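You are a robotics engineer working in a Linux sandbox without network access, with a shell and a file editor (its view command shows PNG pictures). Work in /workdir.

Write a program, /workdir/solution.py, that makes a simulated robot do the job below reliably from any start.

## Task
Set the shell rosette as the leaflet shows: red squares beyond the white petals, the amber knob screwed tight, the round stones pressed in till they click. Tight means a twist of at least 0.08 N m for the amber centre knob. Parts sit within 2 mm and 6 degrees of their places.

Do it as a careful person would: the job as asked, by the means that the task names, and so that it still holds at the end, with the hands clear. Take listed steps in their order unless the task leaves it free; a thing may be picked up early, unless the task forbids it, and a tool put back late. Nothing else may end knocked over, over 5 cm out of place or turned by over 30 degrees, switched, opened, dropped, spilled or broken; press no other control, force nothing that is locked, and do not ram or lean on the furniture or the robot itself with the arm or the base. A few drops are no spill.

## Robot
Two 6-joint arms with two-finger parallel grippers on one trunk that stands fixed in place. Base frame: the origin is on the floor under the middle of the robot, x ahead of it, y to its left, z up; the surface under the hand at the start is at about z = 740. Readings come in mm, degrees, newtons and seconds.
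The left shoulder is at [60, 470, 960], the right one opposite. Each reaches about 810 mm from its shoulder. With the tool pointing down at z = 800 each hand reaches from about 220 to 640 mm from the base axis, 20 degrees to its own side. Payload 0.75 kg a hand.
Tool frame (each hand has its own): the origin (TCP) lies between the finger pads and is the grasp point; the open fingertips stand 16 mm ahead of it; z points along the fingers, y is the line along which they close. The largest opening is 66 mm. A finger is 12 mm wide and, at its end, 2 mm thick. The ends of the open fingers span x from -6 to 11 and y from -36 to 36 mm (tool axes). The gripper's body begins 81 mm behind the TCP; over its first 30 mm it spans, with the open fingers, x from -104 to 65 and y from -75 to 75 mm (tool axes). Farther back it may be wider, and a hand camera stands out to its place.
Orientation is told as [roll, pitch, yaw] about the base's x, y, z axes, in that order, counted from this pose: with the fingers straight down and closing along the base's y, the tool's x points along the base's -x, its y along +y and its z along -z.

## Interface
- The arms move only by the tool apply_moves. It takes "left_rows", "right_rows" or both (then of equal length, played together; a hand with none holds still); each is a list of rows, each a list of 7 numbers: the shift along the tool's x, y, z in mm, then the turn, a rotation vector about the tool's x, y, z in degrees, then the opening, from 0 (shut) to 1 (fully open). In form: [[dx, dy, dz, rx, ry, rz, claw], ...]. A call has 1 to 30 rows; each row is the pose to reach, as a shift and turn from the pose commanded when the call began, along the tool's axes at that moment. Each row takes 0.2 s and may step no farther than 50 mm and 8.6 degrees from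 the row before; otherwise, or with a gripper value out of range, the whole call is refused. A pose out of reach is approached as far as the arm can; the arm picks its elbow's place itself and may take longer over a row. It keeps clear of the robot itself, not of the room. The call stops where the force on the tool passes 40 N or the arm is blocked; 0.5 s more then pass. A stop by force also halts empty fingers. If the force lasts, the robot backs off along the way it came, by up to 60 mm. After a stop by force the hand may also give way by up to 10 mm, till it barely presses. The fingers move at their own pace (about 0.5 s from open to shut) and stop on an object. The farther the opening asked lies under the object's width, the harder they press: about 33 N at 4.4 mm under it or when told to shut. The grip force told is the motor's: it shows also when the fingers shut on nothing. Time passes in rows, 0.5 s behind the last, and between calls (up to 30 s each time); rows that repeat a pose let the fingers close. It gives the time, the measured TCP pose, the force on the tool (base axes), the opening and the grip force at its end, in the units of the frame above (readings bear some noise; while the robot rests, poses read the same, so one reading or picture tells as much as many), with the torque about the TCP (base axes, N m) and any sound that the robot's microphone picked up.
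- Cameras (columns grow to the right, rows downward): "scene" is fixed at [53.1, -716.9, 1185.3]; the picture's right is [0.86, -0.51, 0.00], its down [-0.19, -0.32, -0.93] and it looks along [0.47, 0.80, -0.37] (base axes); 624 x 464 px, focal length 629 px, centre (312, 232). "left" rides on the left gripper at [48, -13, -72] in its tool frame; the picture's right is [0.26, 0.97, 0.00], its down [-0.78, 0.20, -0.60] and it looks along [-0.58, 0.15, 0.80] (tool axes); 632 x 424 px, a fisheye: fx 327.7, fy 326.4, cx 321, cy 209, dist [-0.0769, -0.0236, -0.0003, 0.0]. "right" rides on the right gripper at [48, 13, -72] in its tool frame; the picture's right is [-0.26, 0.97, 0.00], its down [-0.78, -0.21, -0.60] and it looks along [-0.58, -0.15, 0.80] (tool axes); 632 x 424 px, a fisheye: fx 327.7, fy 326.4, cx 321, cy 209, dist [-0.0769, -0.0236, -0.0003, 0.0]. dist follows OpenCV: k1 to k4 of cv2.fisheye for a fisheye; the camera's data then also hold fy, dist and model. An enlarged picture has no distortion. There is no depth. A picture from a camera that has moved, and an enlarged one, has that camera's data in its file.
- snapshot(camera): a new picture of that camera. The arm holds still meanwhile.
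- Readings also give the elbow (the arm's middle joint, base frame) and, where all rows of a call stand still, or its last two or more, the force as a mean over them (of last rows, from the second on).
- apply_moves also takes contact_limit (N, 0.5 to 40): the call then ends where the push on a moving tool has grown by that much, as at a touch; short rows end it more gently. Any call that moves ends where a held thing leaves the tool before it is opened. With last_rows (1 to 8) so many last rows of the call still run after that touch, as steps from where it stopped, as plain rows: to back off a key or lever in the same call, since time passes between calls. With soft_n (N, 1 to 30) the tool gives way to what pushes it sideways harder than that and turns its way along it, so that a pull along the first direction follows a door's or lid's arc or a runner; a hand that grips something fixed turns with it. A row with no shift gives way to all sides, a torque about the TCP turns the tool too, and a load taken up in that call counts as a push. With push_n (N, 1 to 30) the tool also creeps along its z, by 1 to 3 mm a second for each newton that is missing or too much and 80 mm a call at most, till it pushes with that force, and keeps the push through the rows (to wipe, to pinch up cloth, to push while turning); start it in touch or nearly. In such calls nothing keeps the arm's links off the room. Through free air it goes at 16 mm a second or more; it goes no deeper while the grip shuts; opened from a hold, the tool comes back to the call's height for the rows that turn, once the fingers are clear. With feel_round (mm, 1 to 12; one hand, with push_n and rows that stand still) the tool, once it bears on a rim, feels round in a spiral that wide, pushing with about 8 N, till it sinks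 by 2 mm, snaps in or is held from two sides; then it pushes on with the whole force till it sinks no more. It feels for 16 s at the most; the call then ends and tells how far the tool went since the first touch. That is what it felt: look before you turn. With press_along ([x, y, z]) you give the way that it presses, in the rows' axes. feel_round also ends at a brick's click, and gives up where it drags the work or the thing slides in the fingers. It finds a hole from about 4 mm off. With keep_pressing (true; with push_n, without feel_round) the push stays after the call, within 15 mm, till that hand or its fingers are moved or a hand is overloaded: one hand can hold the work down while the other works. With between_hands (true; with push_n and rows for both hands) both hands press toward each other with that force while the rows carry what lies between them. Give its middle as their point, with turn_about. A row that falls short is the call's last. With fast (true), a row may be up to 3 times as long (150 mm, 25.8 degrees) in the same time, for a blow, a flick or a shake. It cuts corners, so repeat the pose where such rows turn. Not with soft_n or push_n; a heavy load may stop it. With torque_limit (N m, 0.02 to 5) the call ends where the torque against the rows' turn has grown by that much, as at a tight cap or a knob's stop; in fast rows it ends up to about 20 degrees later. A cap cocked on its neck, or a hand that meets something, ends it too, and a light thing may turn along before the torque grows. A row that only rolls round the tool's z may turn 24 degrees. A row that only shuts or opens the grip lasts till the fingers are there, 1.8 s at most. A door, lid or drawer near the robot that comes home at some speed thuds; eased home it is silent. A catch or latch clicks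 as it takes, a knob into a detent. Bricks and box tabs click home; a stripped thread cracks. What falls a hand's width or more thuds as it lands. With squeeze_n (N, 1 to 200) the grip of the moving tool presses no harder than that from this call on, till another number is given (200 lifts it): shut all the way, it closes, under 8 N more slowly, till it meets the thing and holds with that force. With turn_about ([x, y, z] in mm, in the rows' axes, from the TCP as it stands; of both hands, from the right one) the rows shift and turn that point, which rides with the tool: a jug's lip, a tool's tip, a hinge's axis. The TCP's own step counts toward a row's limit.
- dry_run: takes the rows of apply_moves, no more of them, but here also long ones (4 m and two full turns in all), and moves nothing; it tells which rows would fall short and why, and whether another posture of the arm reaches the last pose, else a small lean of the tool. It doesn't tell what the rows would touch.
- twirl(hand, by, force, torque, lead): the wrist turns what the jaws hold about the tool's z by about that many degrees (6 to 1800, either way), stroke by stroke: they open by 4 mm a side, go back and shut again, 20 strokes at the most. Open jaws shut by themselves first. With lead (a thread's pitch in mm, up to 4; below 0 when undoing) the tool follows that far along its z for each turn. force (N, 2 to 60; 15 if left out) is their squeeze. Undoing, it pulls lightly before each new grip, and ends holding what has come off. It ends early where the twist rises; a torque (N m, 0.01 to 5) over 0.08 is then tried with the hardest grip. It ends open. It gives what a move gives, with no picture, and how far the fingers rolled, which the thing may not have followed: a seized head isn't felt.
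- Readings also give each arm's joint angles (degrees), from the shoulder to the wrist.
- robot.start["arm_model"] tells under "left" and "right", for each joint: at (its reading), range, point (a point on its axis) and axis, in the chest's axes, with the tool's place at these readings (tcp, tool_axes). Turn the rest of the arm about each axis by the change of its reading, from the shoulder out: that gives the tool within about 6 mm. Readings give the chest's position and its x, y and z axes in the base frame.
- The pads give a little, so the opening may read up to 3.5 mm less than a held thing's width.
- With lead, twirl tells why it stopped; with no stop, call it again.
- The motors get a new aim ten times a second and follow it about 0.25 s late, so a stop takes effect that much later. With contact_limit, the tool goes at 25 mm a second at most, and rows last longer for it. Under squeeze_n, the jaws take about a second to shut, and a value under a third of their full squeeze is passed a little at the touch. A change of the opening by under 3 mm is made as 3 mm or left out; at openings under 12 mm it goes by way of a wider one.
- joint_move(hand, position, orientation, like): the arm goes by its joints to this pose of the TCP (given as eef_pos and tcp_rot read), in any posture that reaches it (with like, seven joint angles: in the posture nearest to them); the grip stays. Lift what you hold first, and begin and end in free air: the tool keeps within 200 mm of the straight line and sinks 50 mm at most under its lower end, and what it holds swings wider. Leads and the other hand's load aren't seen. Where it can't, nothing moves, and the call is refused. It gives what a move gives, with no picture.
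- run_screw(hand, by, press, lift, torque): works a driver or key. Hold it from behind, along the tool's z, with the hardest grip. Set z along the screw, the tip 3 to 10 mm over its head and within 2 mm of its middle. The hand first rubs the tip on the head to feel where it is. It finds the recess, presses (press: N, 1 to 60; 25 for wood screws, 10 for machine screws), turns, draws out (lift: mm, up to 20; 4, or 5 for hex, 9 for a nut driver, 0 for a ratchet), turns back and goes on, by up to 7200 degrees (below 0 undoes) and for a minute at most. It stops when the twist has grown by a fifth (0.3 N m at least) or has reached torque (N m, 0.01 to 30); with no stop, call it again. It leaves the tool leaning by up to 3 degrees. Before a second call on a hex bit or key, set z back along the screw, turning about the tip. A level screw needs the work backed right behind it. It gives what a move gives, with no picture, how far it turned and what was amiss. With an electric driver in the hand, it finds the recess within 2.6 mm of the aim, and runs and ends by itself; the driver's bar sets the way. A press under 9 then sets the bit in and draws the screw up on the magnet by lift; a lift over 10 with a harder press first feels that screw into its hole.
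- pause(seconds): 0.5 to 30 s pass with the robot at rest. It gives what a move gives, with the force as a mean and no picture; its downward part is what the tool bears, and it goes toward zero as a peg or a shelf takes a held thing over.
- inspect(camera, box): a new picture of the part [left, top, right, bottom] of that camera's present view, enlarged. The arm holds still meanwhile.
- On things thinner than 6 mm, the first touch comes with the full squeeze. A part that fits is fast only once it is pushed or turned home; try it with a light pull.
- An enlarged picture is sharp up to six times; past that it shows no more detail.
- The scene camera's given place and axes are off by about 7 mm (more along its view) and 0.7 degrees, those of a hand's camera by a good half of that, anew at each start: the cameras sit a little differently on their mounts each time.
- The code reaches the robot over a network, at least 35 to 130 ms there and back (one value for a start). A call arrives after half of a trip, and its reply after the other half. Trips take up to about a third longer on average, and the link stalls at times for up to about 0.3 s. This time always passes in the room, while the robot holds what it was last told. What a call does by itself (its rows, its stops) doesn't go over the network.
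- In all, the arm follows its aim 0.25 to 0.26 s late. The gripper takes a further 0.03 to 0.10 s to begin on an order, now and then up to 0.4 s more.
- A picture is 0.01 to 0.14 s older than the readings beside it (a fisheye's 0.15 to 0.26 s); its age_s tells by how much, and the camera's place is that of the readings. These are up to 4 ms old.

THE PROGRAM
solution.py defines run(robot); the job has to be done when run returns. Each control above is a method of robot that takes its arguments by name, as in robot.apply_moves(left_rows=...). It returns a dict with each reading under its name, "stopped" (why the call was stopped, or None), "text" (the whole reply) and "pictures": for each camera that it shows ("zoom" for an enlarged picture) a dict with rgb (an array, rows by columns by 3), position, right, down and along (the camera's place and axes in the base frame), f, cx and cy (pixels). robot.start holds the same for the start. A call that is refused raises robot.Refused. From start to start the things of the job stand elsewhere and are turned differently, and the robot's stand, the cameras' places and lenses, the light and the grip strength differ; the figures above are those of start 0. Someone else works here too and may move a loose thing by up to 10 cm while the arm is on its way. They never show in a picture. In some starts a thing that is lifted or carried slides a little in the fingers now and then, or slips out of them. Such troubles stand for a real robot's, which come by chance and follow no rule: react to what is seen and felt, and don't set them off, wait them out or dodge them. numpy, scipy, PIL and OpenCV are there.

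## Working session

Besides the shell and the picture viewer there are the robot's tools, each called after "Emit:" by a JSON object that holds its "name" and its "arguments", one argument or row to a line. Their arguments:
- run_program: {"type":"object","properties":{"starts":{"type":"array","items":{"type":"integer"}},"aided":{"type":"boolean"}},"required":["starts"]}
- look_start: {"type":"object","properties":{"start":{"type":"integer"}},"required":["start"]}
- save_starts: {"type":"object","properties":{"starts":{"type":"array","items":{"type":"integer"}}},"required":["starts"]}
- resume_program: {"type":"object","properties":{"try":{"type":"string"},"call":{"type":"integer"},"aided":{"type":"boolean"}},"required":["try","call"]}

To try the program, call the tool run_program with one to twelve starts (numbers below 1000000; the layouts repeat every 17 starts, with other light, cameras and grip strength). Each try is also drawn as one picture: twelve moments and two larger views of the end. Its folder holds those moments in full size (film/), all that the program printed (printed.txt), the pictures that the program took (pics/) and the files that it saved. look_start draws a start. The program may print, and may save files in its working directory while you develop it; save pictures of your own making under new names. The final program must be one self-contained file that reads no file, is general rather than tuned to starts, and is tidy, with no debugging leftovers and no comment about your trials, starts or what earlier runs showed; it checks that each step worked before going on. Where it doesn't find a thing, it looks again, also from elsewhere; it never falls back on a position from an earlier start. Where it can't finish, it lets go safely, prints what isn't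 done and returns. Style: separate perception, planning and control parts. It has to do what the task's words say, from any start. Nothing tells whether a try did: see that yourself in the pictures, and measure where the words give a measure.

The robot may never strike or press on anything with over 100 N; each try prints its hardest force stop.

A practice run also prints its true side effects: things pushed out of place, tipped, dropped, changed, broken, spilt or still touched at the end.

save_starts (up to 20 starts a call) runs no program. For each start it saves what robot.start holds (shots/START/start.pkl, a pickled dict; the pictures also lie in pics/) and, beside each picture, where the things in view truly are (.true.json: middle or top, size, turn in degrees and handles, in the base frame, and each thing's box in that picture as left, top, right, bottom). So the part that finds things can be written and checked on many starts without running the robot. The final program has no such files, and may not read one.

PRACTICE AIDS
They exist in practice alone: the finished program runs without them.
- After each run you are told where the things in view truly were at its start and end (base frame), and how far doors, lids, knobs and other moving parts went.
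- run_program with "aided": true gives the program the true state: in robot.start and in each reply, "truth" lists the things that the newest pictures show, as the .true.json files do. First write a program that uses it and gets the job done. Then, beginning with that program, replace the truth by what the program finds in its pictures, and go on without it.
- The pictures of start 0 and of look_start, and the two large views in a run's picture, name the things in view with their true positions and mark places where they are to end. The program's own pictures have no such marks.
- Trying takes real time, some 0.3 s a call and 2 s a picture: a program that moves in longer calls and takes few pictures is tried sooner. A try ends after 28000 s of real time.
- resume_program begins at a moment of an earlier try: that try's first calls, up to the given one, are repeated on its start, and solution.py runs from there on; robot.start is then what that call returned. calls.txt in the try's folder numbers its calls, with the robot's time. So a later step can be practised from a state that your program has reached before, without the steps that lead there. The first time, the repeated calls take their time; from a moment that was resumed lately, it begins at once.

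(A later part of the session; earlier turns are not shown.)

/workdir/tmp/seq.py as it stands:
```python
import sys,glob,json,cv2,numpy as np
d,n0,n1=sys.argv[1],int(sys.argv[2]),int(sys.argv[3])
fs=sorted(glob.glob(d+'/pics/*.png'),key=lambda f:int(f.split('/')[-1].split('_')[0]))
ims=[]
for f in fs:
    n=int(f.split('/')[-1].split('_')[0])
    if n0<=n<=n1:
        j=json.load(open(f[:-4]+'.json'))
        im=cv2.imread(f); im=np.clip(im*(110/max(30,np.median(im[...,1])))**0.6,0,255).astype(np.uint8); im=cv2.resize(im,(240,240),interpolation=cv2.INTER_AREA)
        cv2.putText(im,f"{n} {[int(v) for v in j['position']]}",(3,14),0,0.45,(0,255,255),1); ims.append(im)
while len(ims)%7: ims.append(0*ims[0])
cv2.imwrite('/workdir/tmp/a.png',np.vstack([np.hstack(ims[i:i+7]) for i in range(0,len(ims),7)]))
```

View /workdir/tmp/a.png

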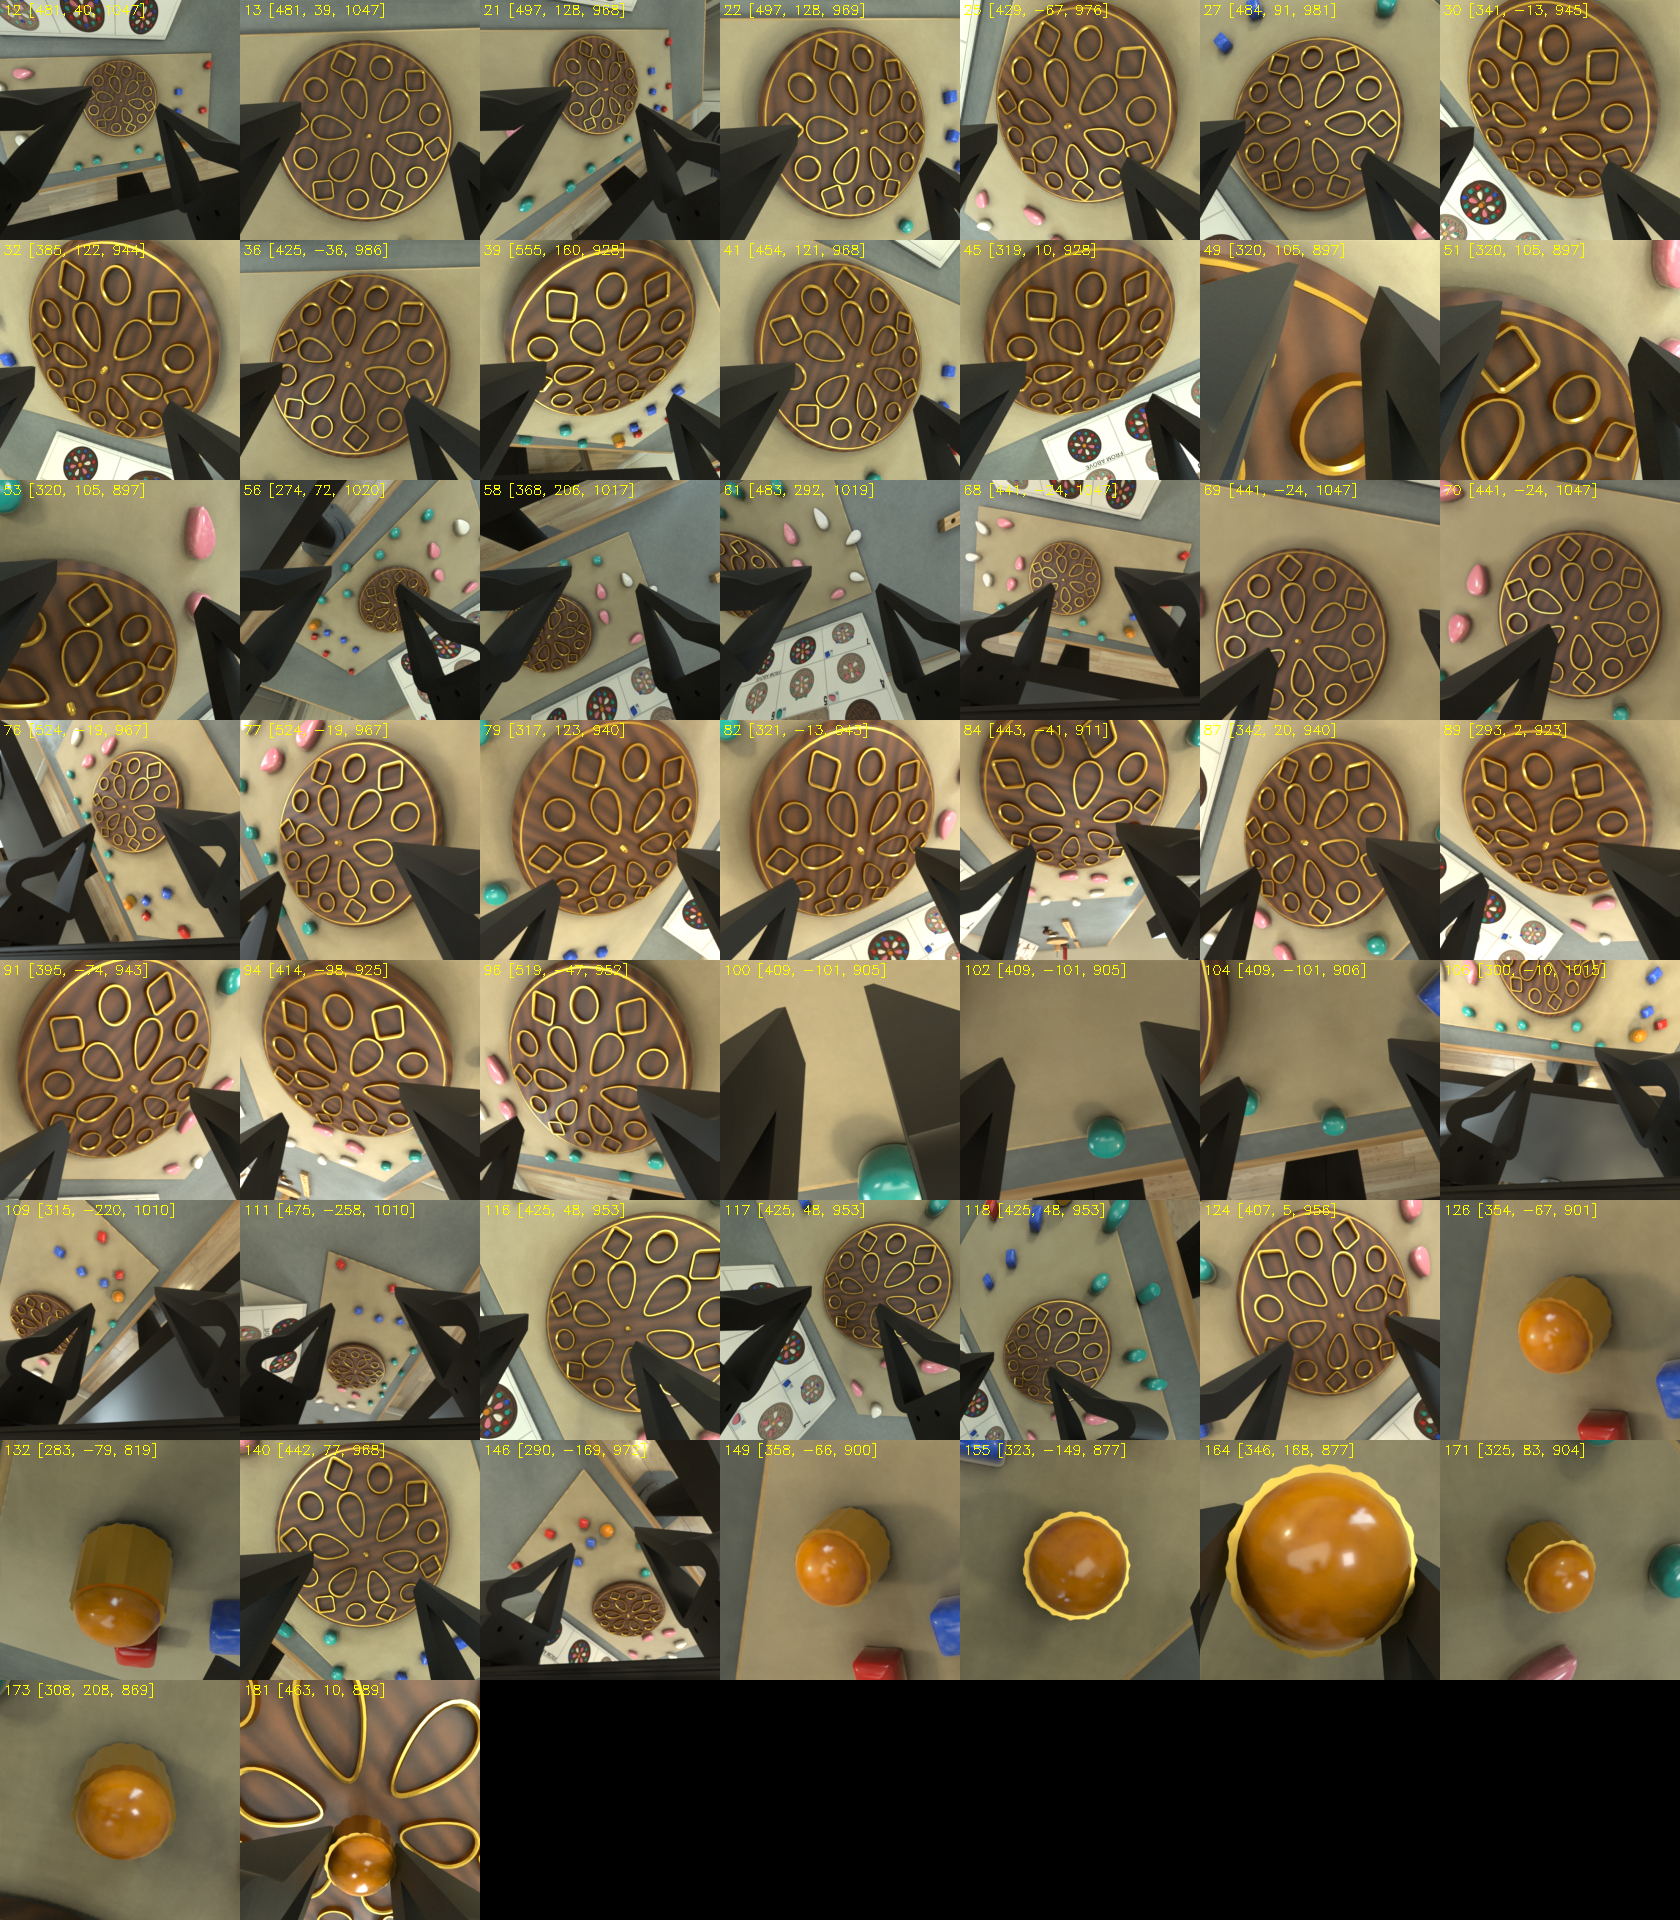

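```bash
cd /workdir && python3 tmp/seq.py runs/047_start134 100 270; awk '$1>=85 && $1<=230 && $4!="apply_moves"{printf "%s:%s:%s ",$1,$2,substr($4,1,4)}' runs/047_start134/calls.txt; python3 - <<'E'
import glob,cv2,numpy as np
fs=sorted(glob.glob('/workdir/runs/047_start134/film/*'))
ims=[cv2.resize(cv2.imread(fs[i])[130:400,60:480],None,fx=2,fy=2,interpolation=cv2.INTER_CUBIC) for i in (3,4,5,11)]
cv2.imwrite('/workdir/tmp/b.png',np.vstack([np.hstack(ims[:2]),np.hstack(ims[2:])]))
E
```

```text
85:196.9:insp 87:198.6:insp 89:201.8:insp 91:204.6:insp 93:207.7:insp 98:225.8:insp 100:231.8:insp 102:238.0:insp 108:247.6:insp 115:259.1:insp 117:264.3:insp 123:273.2:insp 133:298.4:insp 144:317.5:insp 146:322.5:insp 148:327.7:insp 155:338.5:insp 162:348.7:insp 167:368.9:insp 175:385.1:insp 177:387.8:insp 178:387.9:insp 179:388.1:insp 180:388.4:insp 183:395.6:insp 190:407.3:insp 192:410.9:insp 194:414.5:insp 203:426.7:insp 210:438.9:insp 222:458.7:insp 224:462.2:insp 226:465.9:insp 
```

View /workdir/tmp/a.png

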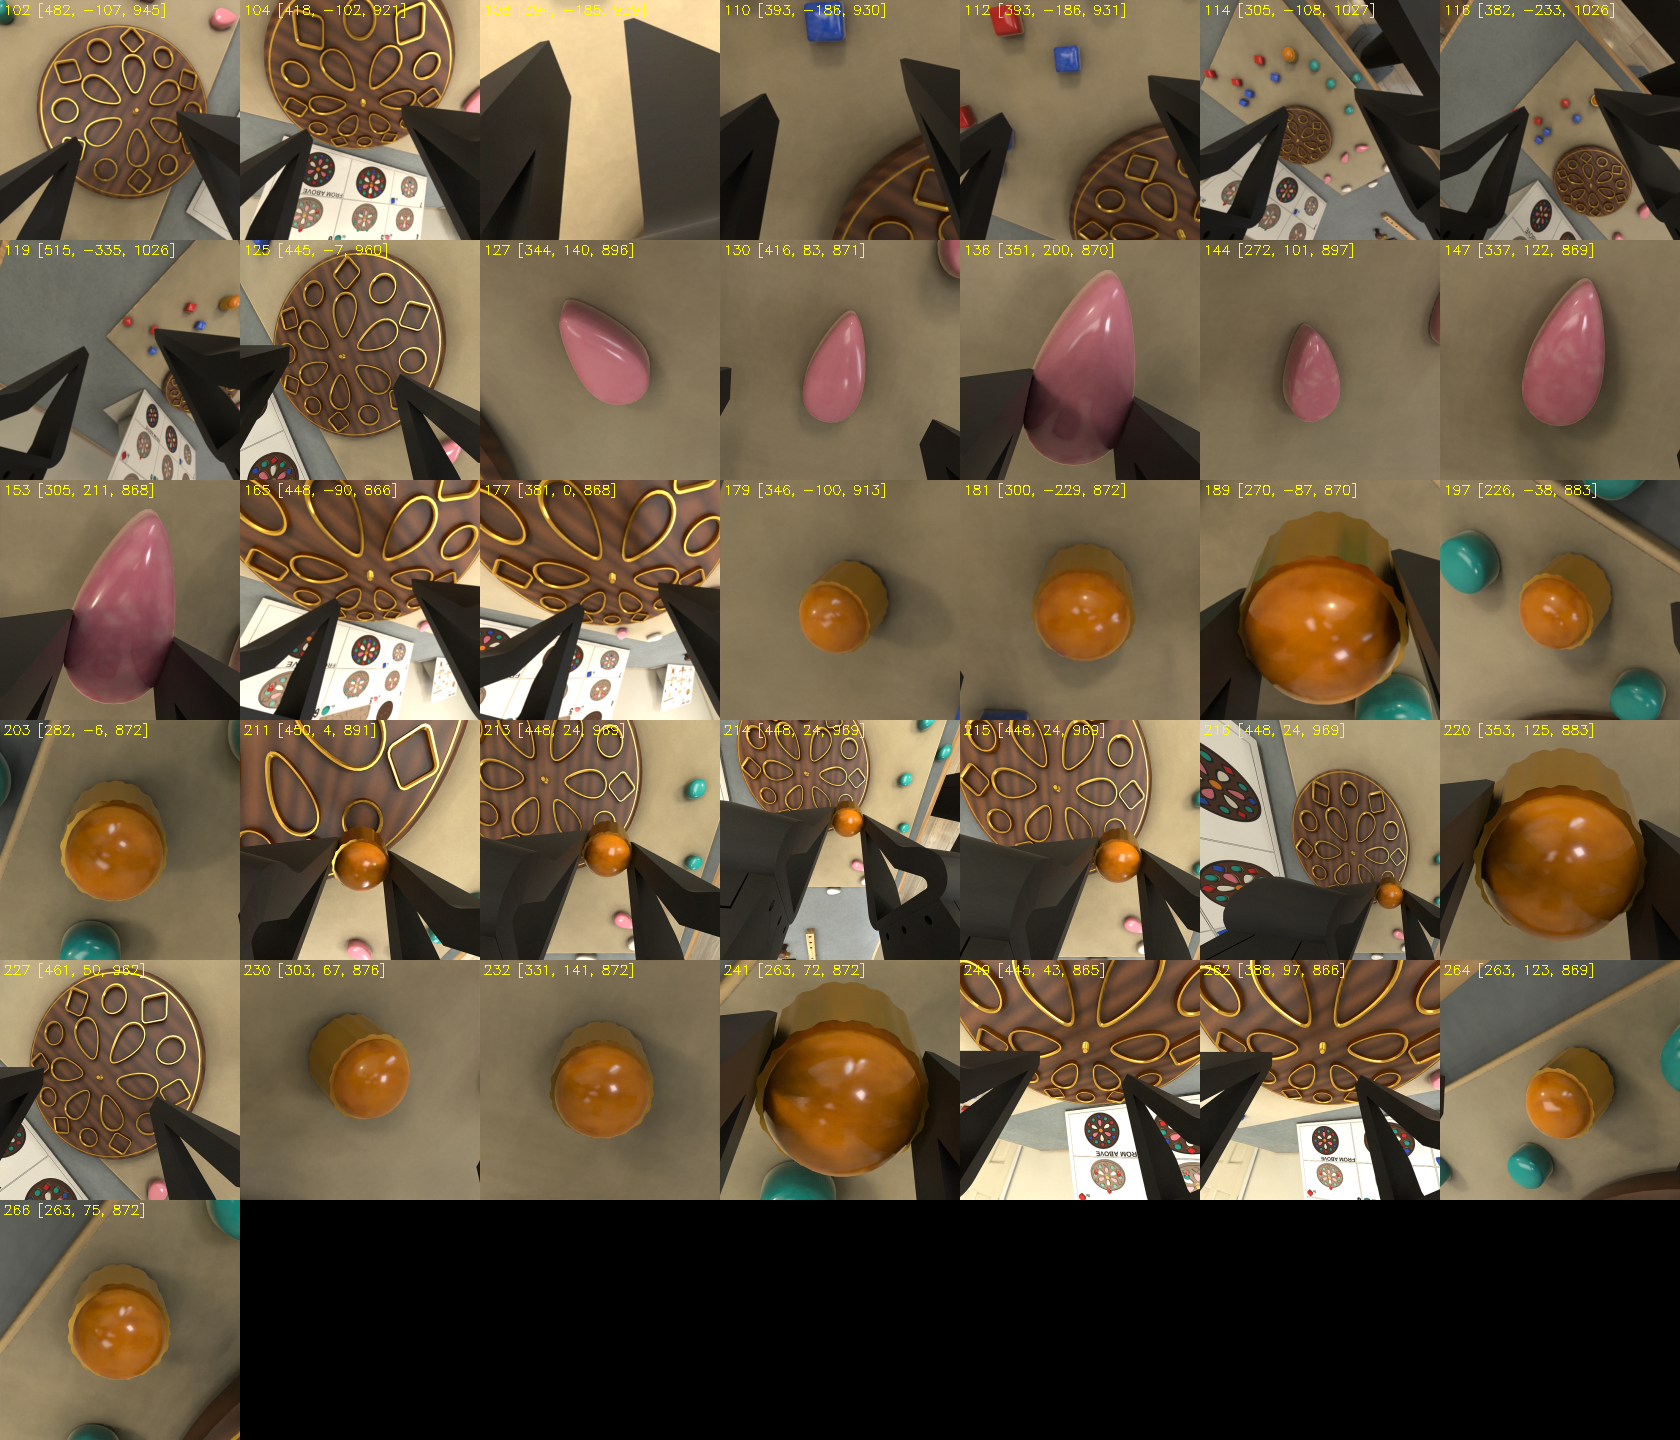

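View /workdir/tmp/b.png

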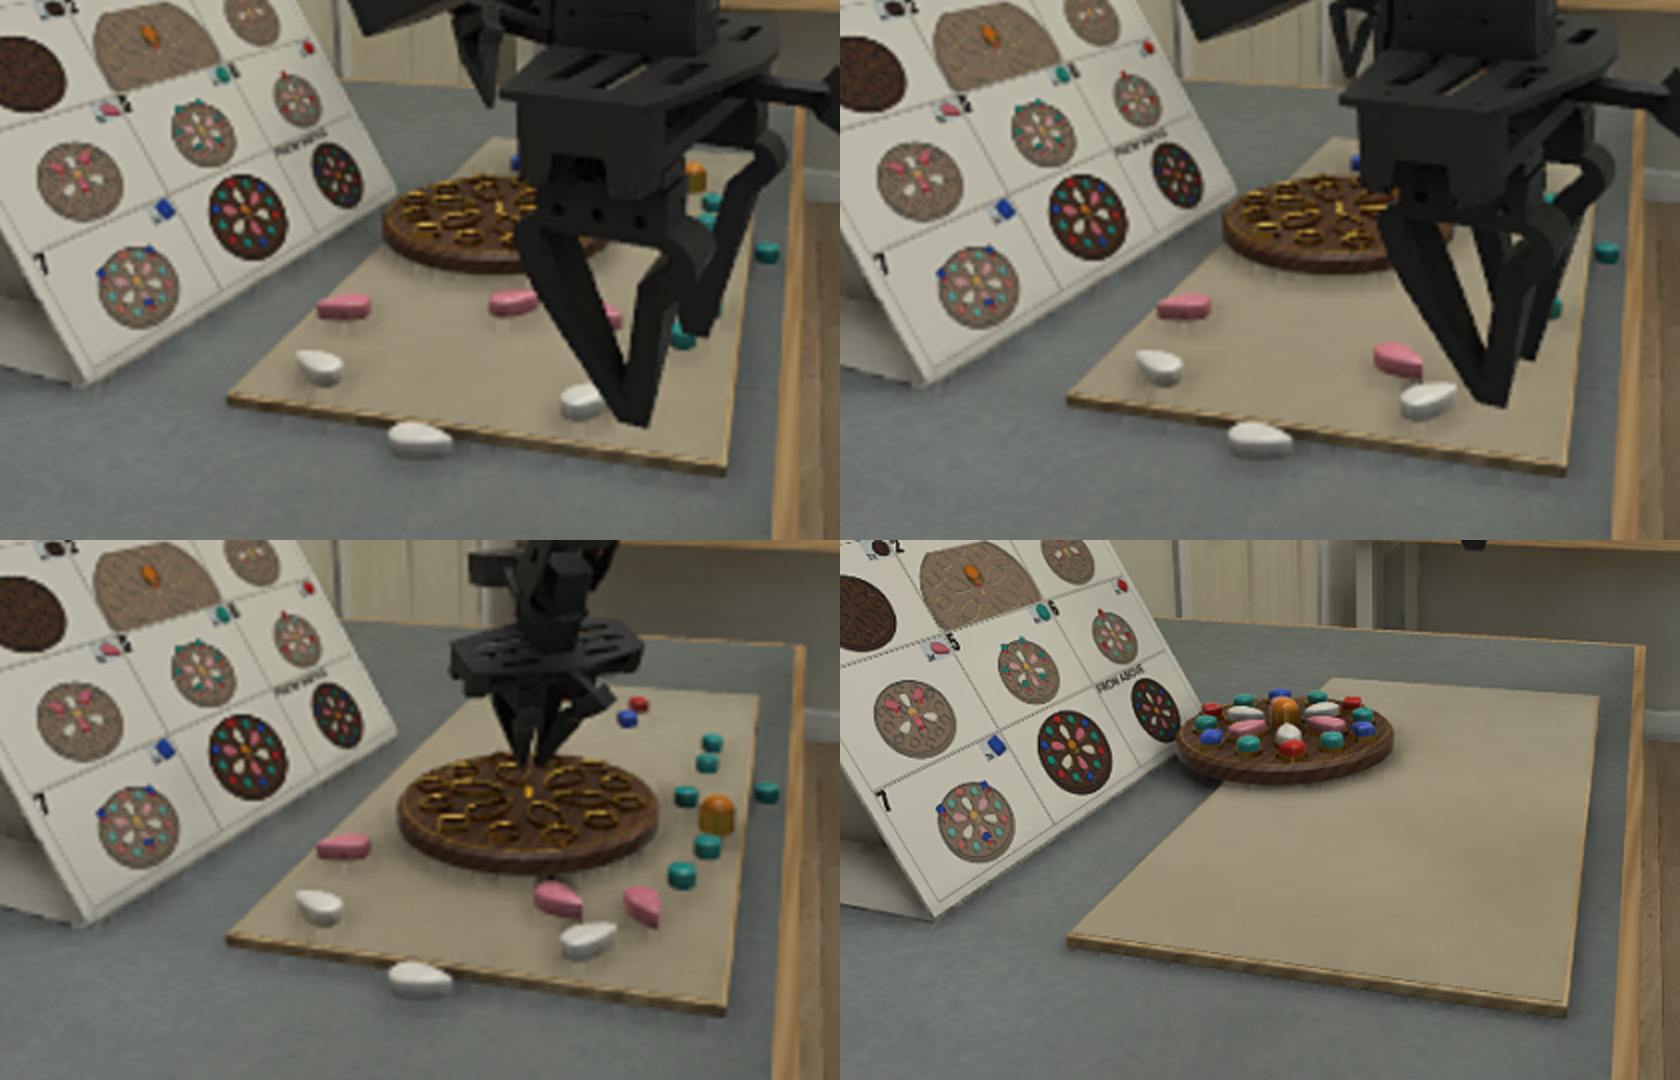

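```bash
cd /workdir && ls src && grep -n "MAT_HOLD\|STATION_REACH\|PLAQUE_RADIUS =" src/*.py | head -20 && sed -n 936,1030p solution.py && ls -ld --time-style=full-iso runs/046_start119 runs/046_start130 runs/047_start131 runs/047_start142 && cat dev/build.py && ls shots | head -40
```

```text
__pycache__
a_geometry.py
b_models.py
c_plaque.py
d_parts.py
e_planning.py
f_control.py
g_scout.py
h_hands.py
i_job.py
src/e_planning.py:175:SPARE, KNOB_ASIDE, MAT_HOLD, STATION_REACH, PICK_REACH = 10.0, 1.0, 90.0, 578.0, 650.0
src/e_planning.py:373:    costs[(bench.off_mat(places) > -MAT_HOLD) & (length > 0)] = np.inf
src/e_planning.py:380:        options.append(costs + passing + np.maximum(reach - STATION_REACH, 0))

class Bench:
    """All that is known about the things on the table."""

    STAND_FRONT, STAND_TOP = 165.0, 845.0
    FIRST_LOOKS = frame(place=np.transpose(grid([520, 400], [0, 150, -150], [RIM_Z])))

    def __init__(self):
        """Till the bench is charted, the mat counts as endless, and all beyond the hands' reach as taken up."""
        self.plaque = self.FIRST_LOOKS[0]
        self.mat, self.mat_half = frame(place=MAT_Z * EZ), np.full(2, 1e3)
        self.leaflet, self.leaflet_half = frame(place=[630, 0, TABLE_Z]), 1e3
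        self.charted, self.home = False, np.zeros(3)
        self.parts, self.phantoms, self.lost, self.blocked = [], [], [], []

    def lose(self, part):
        """Strikes a part off the list, and notes where to look for it."""
        self.parts.remove(part)
        self.lost.append(part.place)

    def strike_doubles(self, part):
        """Strikes off other entries for the very same loose part."""
        for other in self.loose(part.colour):
            if other is not part and norm(other.place - part.place) < 10:
                self.parts.remove(other)

    def move_plaque(self, pose):
        self.plaque = pose
        for part in self.parts:
            if part.seat is not None:
                part.lies_at(pose @ part.seat)

    def loose(self, *colours):
        """The known parts that aren't set yet, of the given colours or of any."""
        return [part for part in self.parts if part.seat is None and part.colour in (colours or SHAPES)]

    def free_seats(self, colour):
        taken = [part.seat[:3, 3] for part in self.parts if part.seat is not None]
        return [seat for seat in seats(colour) if all(norm(seat[:3, 3] - place) > 5 for place in taken)]

    def seat_under(self, part):
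        """The free seat that a round stone already stands in, or None."""
        if part.shape is not ROUND or angle_between(part.pose[:3, 2], EZ) > 4:
            return None
        misses = [(seat, (self.plaque @ seat - part.pose)[:3, 3]) for seat in self.free_seats(part.colour)]
        return next((seat for seat, miss in misses if norm(miss[:2]) < 3.5 and abs(miss[2]) < 4), None)

    def levels(self, place):
        """The heights that a part near this place may rest on."""
        edge, brim = self.off_mat(place), self.off_plaque(place)
        levels = {MAT_Z: edge < 20 and brim > -15, TABLE_Z: edge > -20, RIM_Z - RIM_HEIGHT: brim < 10}
        return [level for level, possible in levels.items() if possible]

    def floor(self, place):
        """The height up to which the settings' rims may hide a part near this place."""
        return (RIM_Z + 1.5) * (self.off_plaque(place) < -15)

    def off_mat(self, points):
        return (np.abs(put(inv(self.mat), points)[..., :2]) - self.mat_half).max(-1)

    def off_plaque(self, points):
        return norm(points[..., :2] - self.plaque[:2, 3]) - PLAQUE_RADIUS

    def off_leaflet(self, points):
        local, slope = put(inv(self.leaflet), points), np.radians(LEAFLET_SLOPE)
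        front = local[..., 2] * np.cos(slope) - local[..., 0] * np.sin(slope)
        return np.maximum(front, np.maximum(np.abs(local[..., 1]) - self.leaflet_half, local[..., 2] - LEAFLET_HEIGHT))

    def off_ground(self, points):
        """Distance of points from the table, the mat and the plaque."""
        z = points[..., 2]
        return np.minimum(z - TABLE_Z, np.minimum(np.maximum(z - MAT_Z, self.off_mat(points)),
                                                  np.maximum(z - RIM_Z, self.off_plaque(points))))

    def off_furniture(self, points):
        stand = np.maximum(points[..., 0] - self.STAND_FRONT, points[..., 2] - self.STAND_TOP)
        return np.minimum(stand, self.off_leaflet(points))

    def off_parts(self, points, but=None):
        """Distance of points from the parts; those well above them all count as far."""
        distance = np.full(points.shape[:-1], 999.0)
        low = points[..., 2] < RIM_Z + 70
        near, least = points[low], distance[low]
        for part in self.parts:
            if part is not but and not part.held:
                rough = norm(near - part.place) - part.shape.radius
                close = rough < 10
                if part.pose is not None and close.any():
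                    rough[close] = part.shape.distance(put(inv(part.pose), near[close]))
                least = np.minimum(least, rough)
        distance[low] = least
        return distance

    def room(self, tools, points, but=None, margins=0):
        """For each tool pose, how far the given points of the hand stay from everything."""
drwxr-xr-x 7 agent agent 4096 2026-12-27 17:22:03.055437158 +0000 runs/046_start119
drwxr-xr-x 7 agent agent 4096 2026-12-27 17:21:50.539436630 +0000 runs/046_start130
drwxr-xr-x 4 agent agent 4096 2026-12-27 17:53:51.543517654 +0000 runs/047_start131
drwxr-xr-x 4 agent agent 4096 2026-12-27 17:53:35.531516979 +0000 runs/047_start142
"""concatenate src into one file, without the tracing"""
import ast,glob,re,sys
def is_trace(n): return isinstance(n,ast.Expr) and isinstance(n.value,ast.Call) and getattr(n.value.func,'id','') in('trace','checkpoint')
out=[]
for f in sorted(glob.glob('/workdir/src/[a-i]_*.py')):
    s=open(f).read(); drop=set()
    for n in ast.walk(ast.parse(s)):
        if is_trace(n) or isinstance(n,ast.If) and len(n.body)==1 and is_trace(n.body[0]) and not n.orelse \
           or isinstance(n,ast.ImportFrom) and n.names[0].name=='*':
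            drop|=set(range(n.lineno,n.end_lineno+1))
    out.append('\n'.join(l for i,l in enumerate(s.split('\n'),1) if i not in drop).strip('\n'))
text='\n\n\n'.join(out)+'\n'
text=re.sub(r'(# ={20,}\n#[^\n]*\n# ={20,}\n)\n+(?=[A-Z_, ]+ =)',r'\1\n',text)
ast.parse(text); assert 'trace(' not in text and 'checkpoint' not in text
open(sys.argv[1] if len(sys.argv)>1 else '/workdir/solution.py','w').write(text); print(text.count('\n'),'lines')
0
1
10
11
12
13
14
15
16
2
3
4
5
6
7
8
9
```

```bash
cd /workdir && python3 - <<'E'
import glob,cv2,numpy as np
# first against last film frame in every try of the run: what has moved besides the parts?
ims=[]
for d in sorted(glob.glob('/workdir/runs/047_*')):
    fs=sorted(glob.glob(d+'/film/*'))
    a,b=[cv2.cvtColor(cv2.imread(f),cv2.COLOR_BGR2GRAY) for f in (fs[0],fs[-1])]
    im=np.dstack([a,a,b])[:,50:590]
    im=np.clip(im*1.4,0,255).astype(np.uint8).copy()
    cv2.putText(im,d[-3:],(5,20),0,0.7,(0,255,255),2); ims.append(im)
cv2.imwrite('/workdir/tmp/a.png',np.vstack([np.hstack(ims[i:i+3]) for i in range(0,12,3)]))
E
```

```text
(no output)
```

View /workdir/tmp/a.png

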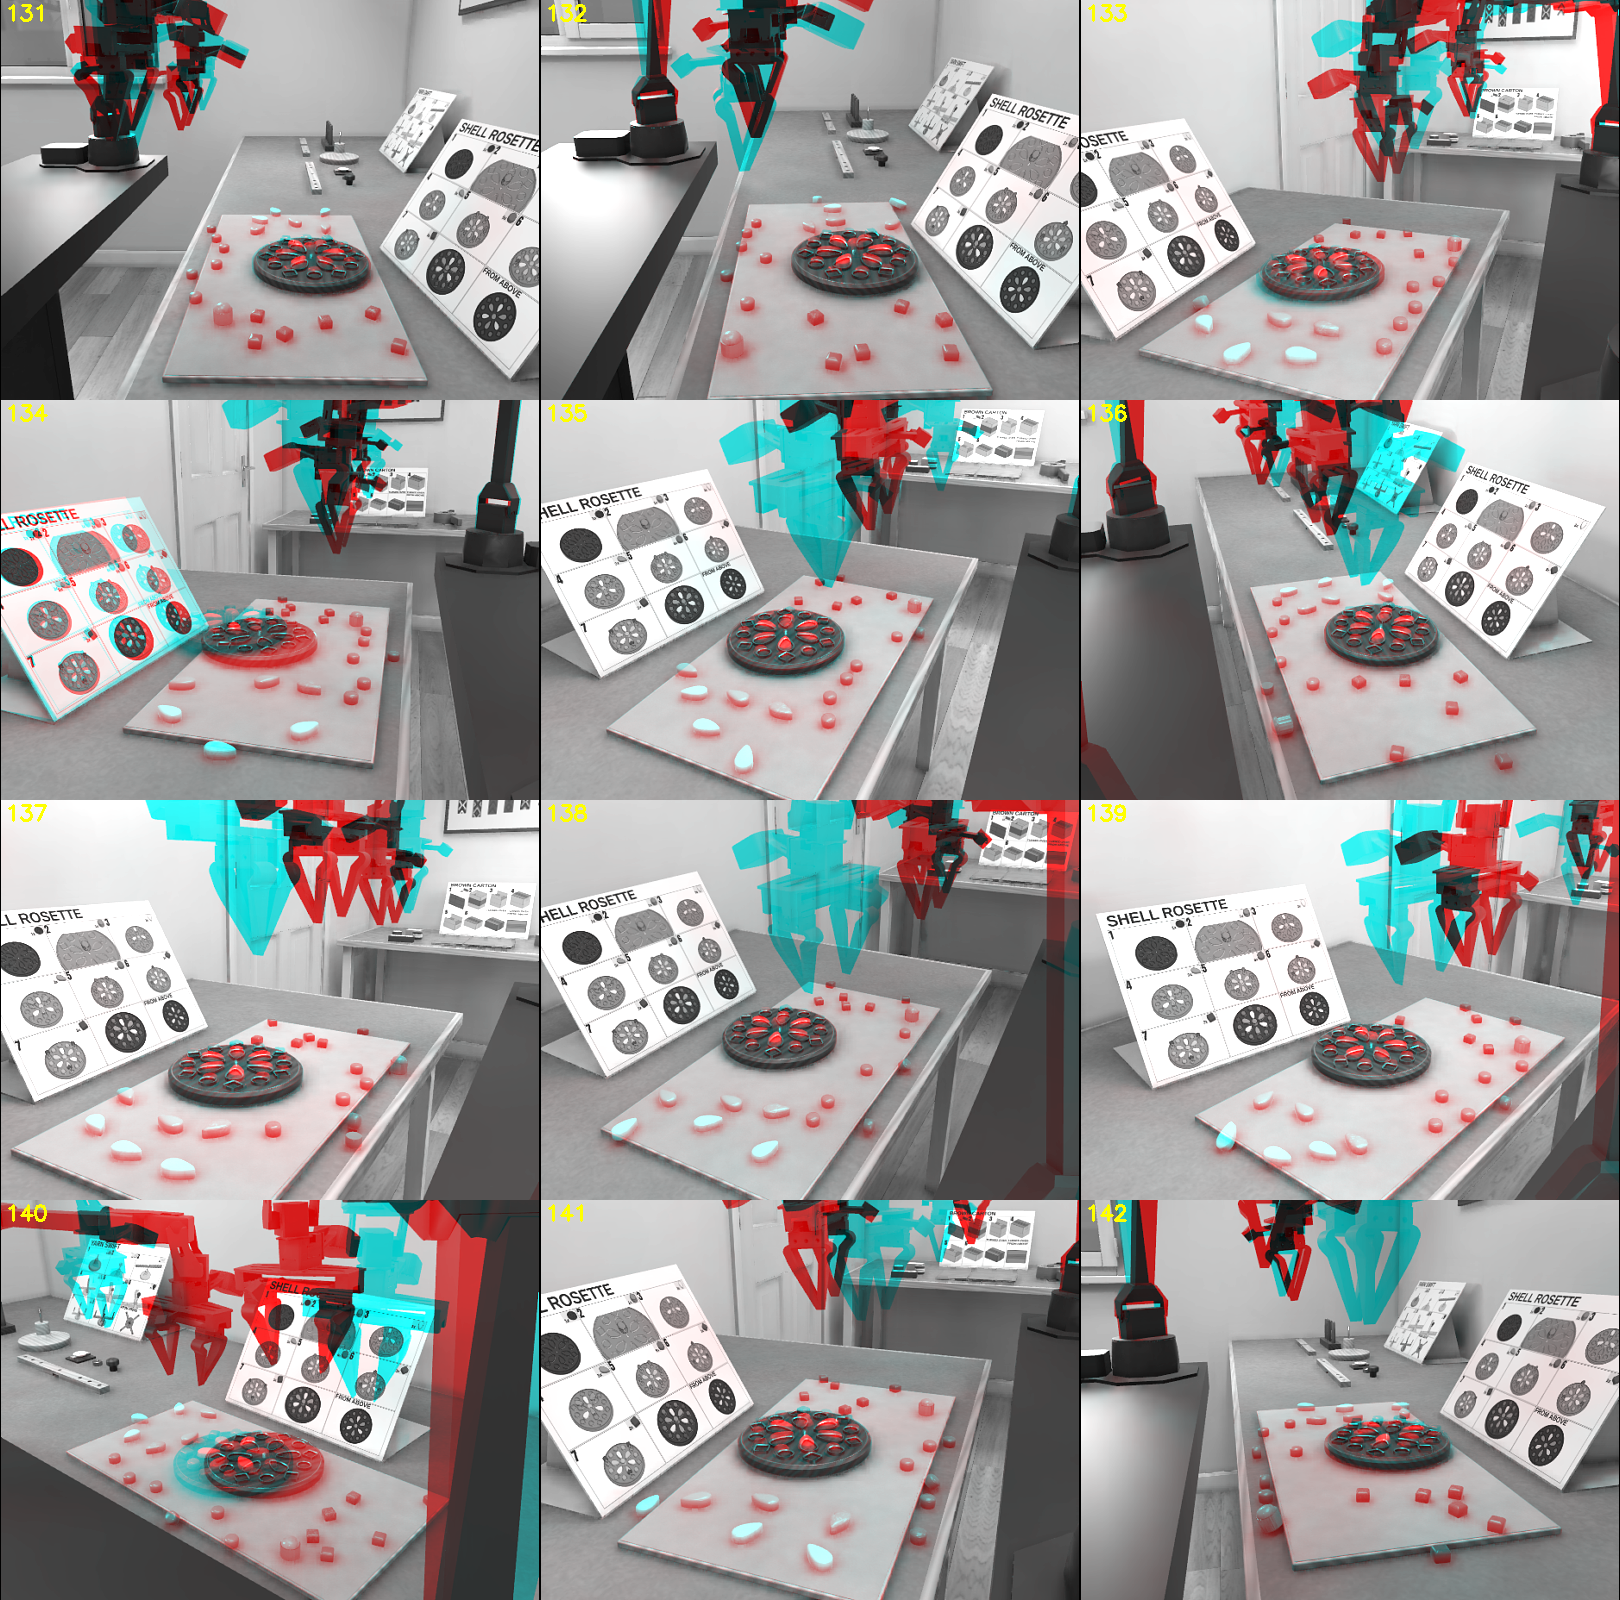

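```bash
cd /workdir && ls runs/046_start119 runs/046_start119/*/ | head -60; cat shots/0/*.true.json 2>/dev/null | head -c 1500; ls shots/0 shots/0/pics; sed -n 1,60p dev/harness.py; cat dev/full.py | head -60
```

```text
runs/046_start119:
calls.txt
cases
ck
film
film.png
log.pkl
pics
printed.txt
solution.py
trace.txt
v

runs/046_start119/cases/:
knob_height_170_0.pkl
knob_height_186_0.pkl
knob_height_201_0.pkl
knob_height_216_0.pkl
knob_height_230_0.pkl
knob_height_246_0.pkl
knob_height_269_0.pkl
locate_part_111_0.pkl
locate_part_126_0.pkl
locate_part_141_0.pkl
locate_part_280_0.pkl
locate_part_311_0.pkl
locate_part_336_0.pkl
locate_part_364_0.pkl
locate_part_391_0.pkl
locate_part_420_0.pkl
locate_part_447_0.pkl
locate_part_466_0.pkl
locate_part_486_0.pkl
locate_part_504_0.pkl
locate_part_528_0.pkl
locate_part_557_0.pkl
locate_part_576_0.pkl
locate_part_593_0.pkl
locate_part_609_0.pkl
locate_part_624_0.pkl
locate_part_659_0.pkl
locate_part_693_0.pkl
locate_part_695_0.pkl
locate_part_721_0.pkl
locate_part_754_0.pkl
locate_part_782_0.pkl
locate_part_808_0.pkl
locate_part_837_0.pkl
refit_part_113_0.pkl
refit_part_119_0.pkl
refit_part_128_0.pkl
refit_part_134_0.pkl
refit_part_146_0.pkl
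refit_part_154_0.pkl
refit_part_170_0.pkl
refit_part_170_1.pkl
refit_part_186_0.pkl
refit_part_186_1.pkl
refit_part_201_0.pkl
refit_part_201_1.pkl
shots/0:
pics
start.pkl

shots/0/pics:
000_left.json
000_left.png
000_left.true.json
000_right.json
000_right.png
000_right.true.json
000_scene.json
000_scene.png
000_scene.true.json
"""dev harness: tracing, checkpoints, perception cases and resuming"""
import sys,builtins,os,copy,glob; sys.path[:0]=['/workdir/src','/workdir/dev']
from rec import *
import c_plaque,d_parts,e_planning,f_control,g_scout,h_hands,i_job
MODS=[c_plaque,d_parts,e_planning,f_control,g_scout,h_hands,i_job]; M=vars(i_job)
np.set_printoptions(precision=1,suppress=True,linewidth=170)
CUR={'setbacks':0,'most':99,'limit':1e9,'t0':time.time(),'live':True}
class Enough(BaseException): pass
def folder(run): return f'/workdir/runs/{run}'.rstrip('/') if os.path.isdir(f'/workdir/runs/{run}') else glob.glob(f'/workdir/runs/{run}*')[0]
def fmt(x):
    if isinstance(x,(float,np.floating)): return f'{x:.2f}'
    if isinstance(x,(list,np.ndarray)):
        try: return '['+' '.join(f'{v:.1f}' for v in np.ravel(x))+']'
        except Exception: return str(x)
    return str(x)
def truth_near(p):
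    r=CUR['robot']; T=[t for t in (r.log.get(r.n,(0,0,{}))[2].get('truth') or []) if 'plaque' not in t['name']]
    d=lambda t:np.linalg.norm(np.array(t['centre'])[:2]-p[:2]); t=min(T,key=d,default=None)
    return '' if t is None or d(t)>15 else f"TRUE z {t['centre'][2]:.0f} tilt {t['tilt']}"
def trace(*a):
    if a[0] in('seat','touch','press','lowered','pushed'): a=a[:-1]+(truth_near(a[-1][:3,3]) if CUR.get('robot') else '',)
    r=CUR.get('robot'); line=f"{r.n if r else 0:4d} "+' '.join(fmt(x) for x in a)
    if CUR['live']:
        with open('trace.txt','a') as f: f.write(line+'\n')
    elif not CUR.get('quiet'): print(line)
    CUR['setbacks']+=a[0]=='SETBACK'
builtins.trace=trace
def wrap(robot,base=0):
    r=Rec(robot,base); CUR['robot']=r; return r
_init=c_plaque.View.__init__
def init(s,picture,arm): s.n=CUR['robot'].n; _init(s,picture,arm)
c_plaque.View.__init__=init
class _P(pickle.Pickler):
    def persistent_id(s,o):
        n=type(o).__name__
        if n=='View': return ('view',pickle.dumps({k:v for k,v in vars(o).items() if k not in('rgb','fingers','arm')}))
        return ('shape',o.name) if n=='Shape' else ('link',) if n=='Link' else None
def unpickler(f,where,link=None):
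    class U(pickle.Unpickler):
        def persistent_load(s,i):
            if i[0]=='view':
                v=M['View'].__new__(M['View']); vars(v).update(pickle.loads(i[1])); v.rgb=cv2.imread(f'{where}/v/{v.n}.png')[...,::-1].astype(np.float32)
                v.fingers=v.mask(M['put'](M['inv'](v.pose)@v.tool,(p+M['EY']*v.gap/2)*[1,side,1]) for side in(-1,1) for p in M['FINGER_PIECES']); return v
            return link if i[0]=='link' else next(v for v in M['SHAPES'].values() if v.name==i[1])
        def find_class(s,m,name): return M[name] if name in M and m[1]=='_' else super().find_class(m,name)
    return U(f)
def spy(name):
    f=M[name]
    def g(*a,**k):
        if CUR.get('cases',True) and CUR.get('robot') is not None:
            d=CUR.get('dir','.')+'/cases'; os.makedirs(d,exist_ok=True); n=CUR['robot'].n
            _P(open(f'{d}/{name}_{n}_{len(glob.glob(f"{d}/{name}_{n}_*"))}.pkl','wb')).dump((a,k))
        return f(*a,**k)
    for m in MODS:
        if name in vars(m): setattr(m,name,g)
for name in ('refit_part','locate_part','trace_plaque','sits_well','knob_height','spot_parts'): spy(name)
def case(run,name,n,i=0): d=folder(run); return unpickler(open(f'{d}/cases/{name}_{n}_{i}.pkl','rb'),d).load()
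def cases(run,name):
    return sorted(tuple(int(x) for x in f[:-4].split('_')[-2:]) for f in glob.glob(f'{folder(run)}/cases/{name}_[0-9]*'))
def checkpoint(scout,**more):
import sys; sys.path[:0]=['/workdir/src','/workdir/dev']
from harness import *
def run(robot): go(robot,most=14,limit=3000)
```

```bash
cd /workdir && grep -n "PLAQUE_RADIUS" src/b_models.py; grep -n "def find_leaflet" -A28 src/*.py; grep -n "def find_mat" -A25 src/*.py; grep -n "def swept_distance" -A10 src/e_planning.py; sed -n 355,382p src/e_planning.py; grep -n "home" src/i_job.py src/g_scout.py src/e_planning.py
```

```text
7:RIM_HEIGHT, STUD_HEIGHT, PLAQUE_RADIUS, KNOB_WIDTH = 5.0, 9.0, 105.0, 27.84
src/d_parts.py:356:def find_leaflet(places, tints, mat, half):
src/d_parts.py-357-    """Pose and half width of the leaflet's foot: the first step up in brightness behind the mat."""
src/d_parts.py-358-    depth = put(inv(mat), places)[..., 0] - half[0]
src/d_parts.py-359-    light = ndimage.uniform_filter(tints[..., 2], 3)
src/d_parts.py-360-    rise = np.roll(light, -2, 0) - np.roll(light, 3, 0)
src/d_parts.py-361-    steps = (rise > 0.22) & (np.roll(light, -2, 0) > -0.1) & (np.roll(light, 4, 0) > -0.9)
src/d_parts.py-362-    steps &= (depth > 20) & (depth < 200)
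src/d_parts.py-363-    columns = np.flatnonzero(steps.any(0))
src/d_parts.py-364-    feet = places[steps.argmax(0)[columns], columns]
src/d_parts.py-365-    best = np.zeros(len(feet), bool)
src/d_parts.py-366-    for a, b in itertools.combinations(feet[::6], 2):
src/d_parts.py-367-        if abs(b[0] - a[0]) < 0.4 * abs(b[1] - a[1]):
src/d_parts.py-368-            best = max(best, np.abs(np.cross(feet - a, unit(b - a))[:, 2]) < 4, key=np.sum)
src/d_parts.py-369-    line = max(np.split(feet[best], np.flatnonzero(np.diff(feet[best, 1]) > 25) + 1), key=len)
src/d_parts.py-370-    if len(line) < 80:
src/d_parts.py-371-        return mat @ frame(place=[half[0] + 35, 0, TABLE_Z - MAT_Z]), half[1]
src/d_parts.py-372-    slope, start = np.polyfit(line[:, 1], line[:, 0], 1)
src/d_parts.py-373-    middle, seen = (line[0, 1] + line[-1, 1]) / 2, np.ptp(line[:, 1]) / 2
src/d_parts.py-374-    pose = frame(about(2, -np.degrees(np.arctan(slope))), [start + slope * middle - 5, middle, TABLE_Z])
src/d_parts.py-375-    return pose, max(seen, 2 * LEAFLET_HALF - seen)
src/d_parts.py-376-
src/d_parts.py-377-
src/d_parts.py-378-def stands_out(view, place):
src/d_parts.py-379-    """From 0 to 1: whether a bright patch ends sharply on most sides, unlike glare or a corner of paper."""
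src/d_parts.py-380-    lines = view.project(place + about(2, np.arange(0, 360, 15))[:, None, :, 0] * np.arange(28)[:, None])
src/d_parts.py-381-    light = np.log(sample(view.rgb, lines).mean(-1) + 10)
src/d_parts.py-382-    seen = np.cumprod(view.shows(lines) & ~view.behind_fingers(lines), 1)[:, 3:]
src/d_parts.py-383-    return ramp(np.percentile(((light[:, :-3] - light[:, 3:]) * seen).max(1), 35), 0.17, 0.35)
src/d_parts.py-384-
src/d_parts.py:345:def find_mat(places, tints, plaque):
src/d_parts.py-346-    """The mat's pose and half sizes: the patch of its colour that the plaque lies on."""
src/d_parts.py-347-    plain = (norm(tints[..., :2]) < 0.09) & (np.abs(tints[..., 2]) < 0.6)
src/d_parts.py-348-    distance = norm(places[..., :2] - plaque[:2, 3])
src/d_parts.py-349-    labels, _ = ndimage.label(ndimage.binary_opening(plain & (distance > PLAQUE_RADIUS), np.ones((9, 9))))
src/d_parts.py-350-    near = np.bincount(labels[(labels > 0) & (distance < 170)]).argmax()
src/d_parts.py-351-    middle, size, turn = cv2.minAreaRect(places[labels == near][:, :2].astype(np.float32))
src/d_parts.py-352-    quarter = round(turn / 90)
src/d_parts.py-353-    return frame(about(2, turn - 90 * quarter), np.r_[middle, MAT_Z]), np.roll(size, quarter) / 2 + 1
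src/d_parts.py-354-
src/d_parts.py-355-
src/d_parts.py-356-def find_leaflet(places, tints, mat, half):
src/d_parts.py-357-    """Pose and half width of the leaflet's foot: the first step up in brightness behind the mat."""
src/d_parts.py-358-    depth = put(inv(mat), places)[..., 0] - half[0]
src/d_parts.py-359-    light = ndimage.uniform_filter(tints[..., 2], 3)
src/d_parts.py-360-    rise = np.roll(light, -2, 0) - np.roll(light, 3, 0)
src/d_parts.py-361-    steps = (rise > 0.22) & (np.roll(light, -2, 0) > -0.1) & (np.roll(light, 4, 0) > -0.9)
src/d_parts.py-362-    steps &= (depth > 20) & (depth < 200)
src/d_parts.py-363-    columns = np.flatnonzero(steps.any(0))
src/d_parts.py-364-    feet = places[steps.argmax(0)[columns], columns]
src/d_parts.py-365-    best = np.zeros(len(feet), bool)
src/d_parts.py-366-    for a, b in itertools.combinations(feet[::6], 2):
src/d_parts.py-367-        if abs(b[0] - a[0]) < 0.4 * abs(b[1] - a[1]):
src/d_parts.py-368-            best = max(best, np.abs(np.cross(feet - a, unit(b - a))[:, 2]) < 4, key=np.sum)
src/d_parts.py-369-    line = max(np.split(feet[best], np.flatnonzero(np.diff(feet[best, 1]) > 25) + 1), key=len)
src/d_parts.py-370-    if len(line) < 80:
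277:def swept_distance(bench, shift, points):
278-    """Distance of points from all that the plaque passes over when it is shifted."""
279-    away = (points - bench.plaque[:3, 3])[..., :2]
280-    share = np.clip((away * shift[..., :2]).sum(-1) / (norm(shift) ** 2 + 1e-9), 0, 1)
281-    return norm(away - share[..., None] * shift[..., :2]) - PLAQUE_RADIUS
282-
283-
284-def eased(shape, rest, grasp):
285-    """The tool's pose for putting a part down in one of its ways of resting, and what that costs.
286-
287-    Where the hand would have to lie too low, the part is let go a little tipped and falls the rest.
    else:
        options = totals[hand, ..., way]
        move.drop = drop_tools[..., way, :, :][np.unravel_index(options.argmin(), options.shape)]
    return move


def plan_station(bench, arms, parts):
    """The shift of the plaque that brings it into one arm's easy reach for the given parts.

    Parts beyond that arm's reach have to be passed to it, which can't be done with stranded ones.
    """
    x, y = grid(np.arange(-200, 101, 8), np.arange(-280, 281, 8))
    shifts = np.c_[x, y, 0 * x]
    places, length = bench.plaque[:3, 3] + shifts, norm(shifts)
    costs = np.where(length > 0, 1.2 + length / 120, 0)
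    for part in bench.parts:
        if part.seat is None:
            costs += 1.3 * (swept_distance(bench, shifts, part.place) < part.shape.radius + 4) * (length > 0)
    costs[(bench.off_mat(places) > -MAT_HOLD) & (length > 0)] = np.inf
    costs[(bench.off_leaflet(places) < PLAQUE_RADIUS + 25) & (length > 0)] = np.inf
    options = []
    for arm in arms:
        reach = norm((places - arm.kinematics.shoulder)[:, :2]) + 10 * (length > 0)
        passing = sum(1.3 * (not within_reach(arm, part.place))
                      + 20 * (part.stranded and part.place[1] * arm.side < 0) for part in parts)
        options.append(costs + passing + np.maximum(reach - STATION_REACH, 0))
    return shifts[np.min(options, 0).argmin()]

src/i_job.py:69:        elif norm(bench.home - bench.plaque[:3, 3]) < 20 or not self.slide(bench.home - bench.plaque[:3, 3]):
src/i_job.py:152:        """Screws the knob tight, or presses a stone home."""
src/g_scout.py:36:        home = frame(tool_axes(-10 * arm.side), np.multiply(place, [1, arm.side, 1]))
src/g_scout.py:37:        self.travel(arm, arm.joints_for(home), 50)
src/g_scout.py:149:        bench.home, bench.charted = bench.plaque[:3, 3].copy(), True
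src/g_scout.py:219:                    bench.home += (pose - bench.plaque)[:3, 3]
src/e_planning.py:39:        self.charted, self.home = False, np.zeros(3)
```

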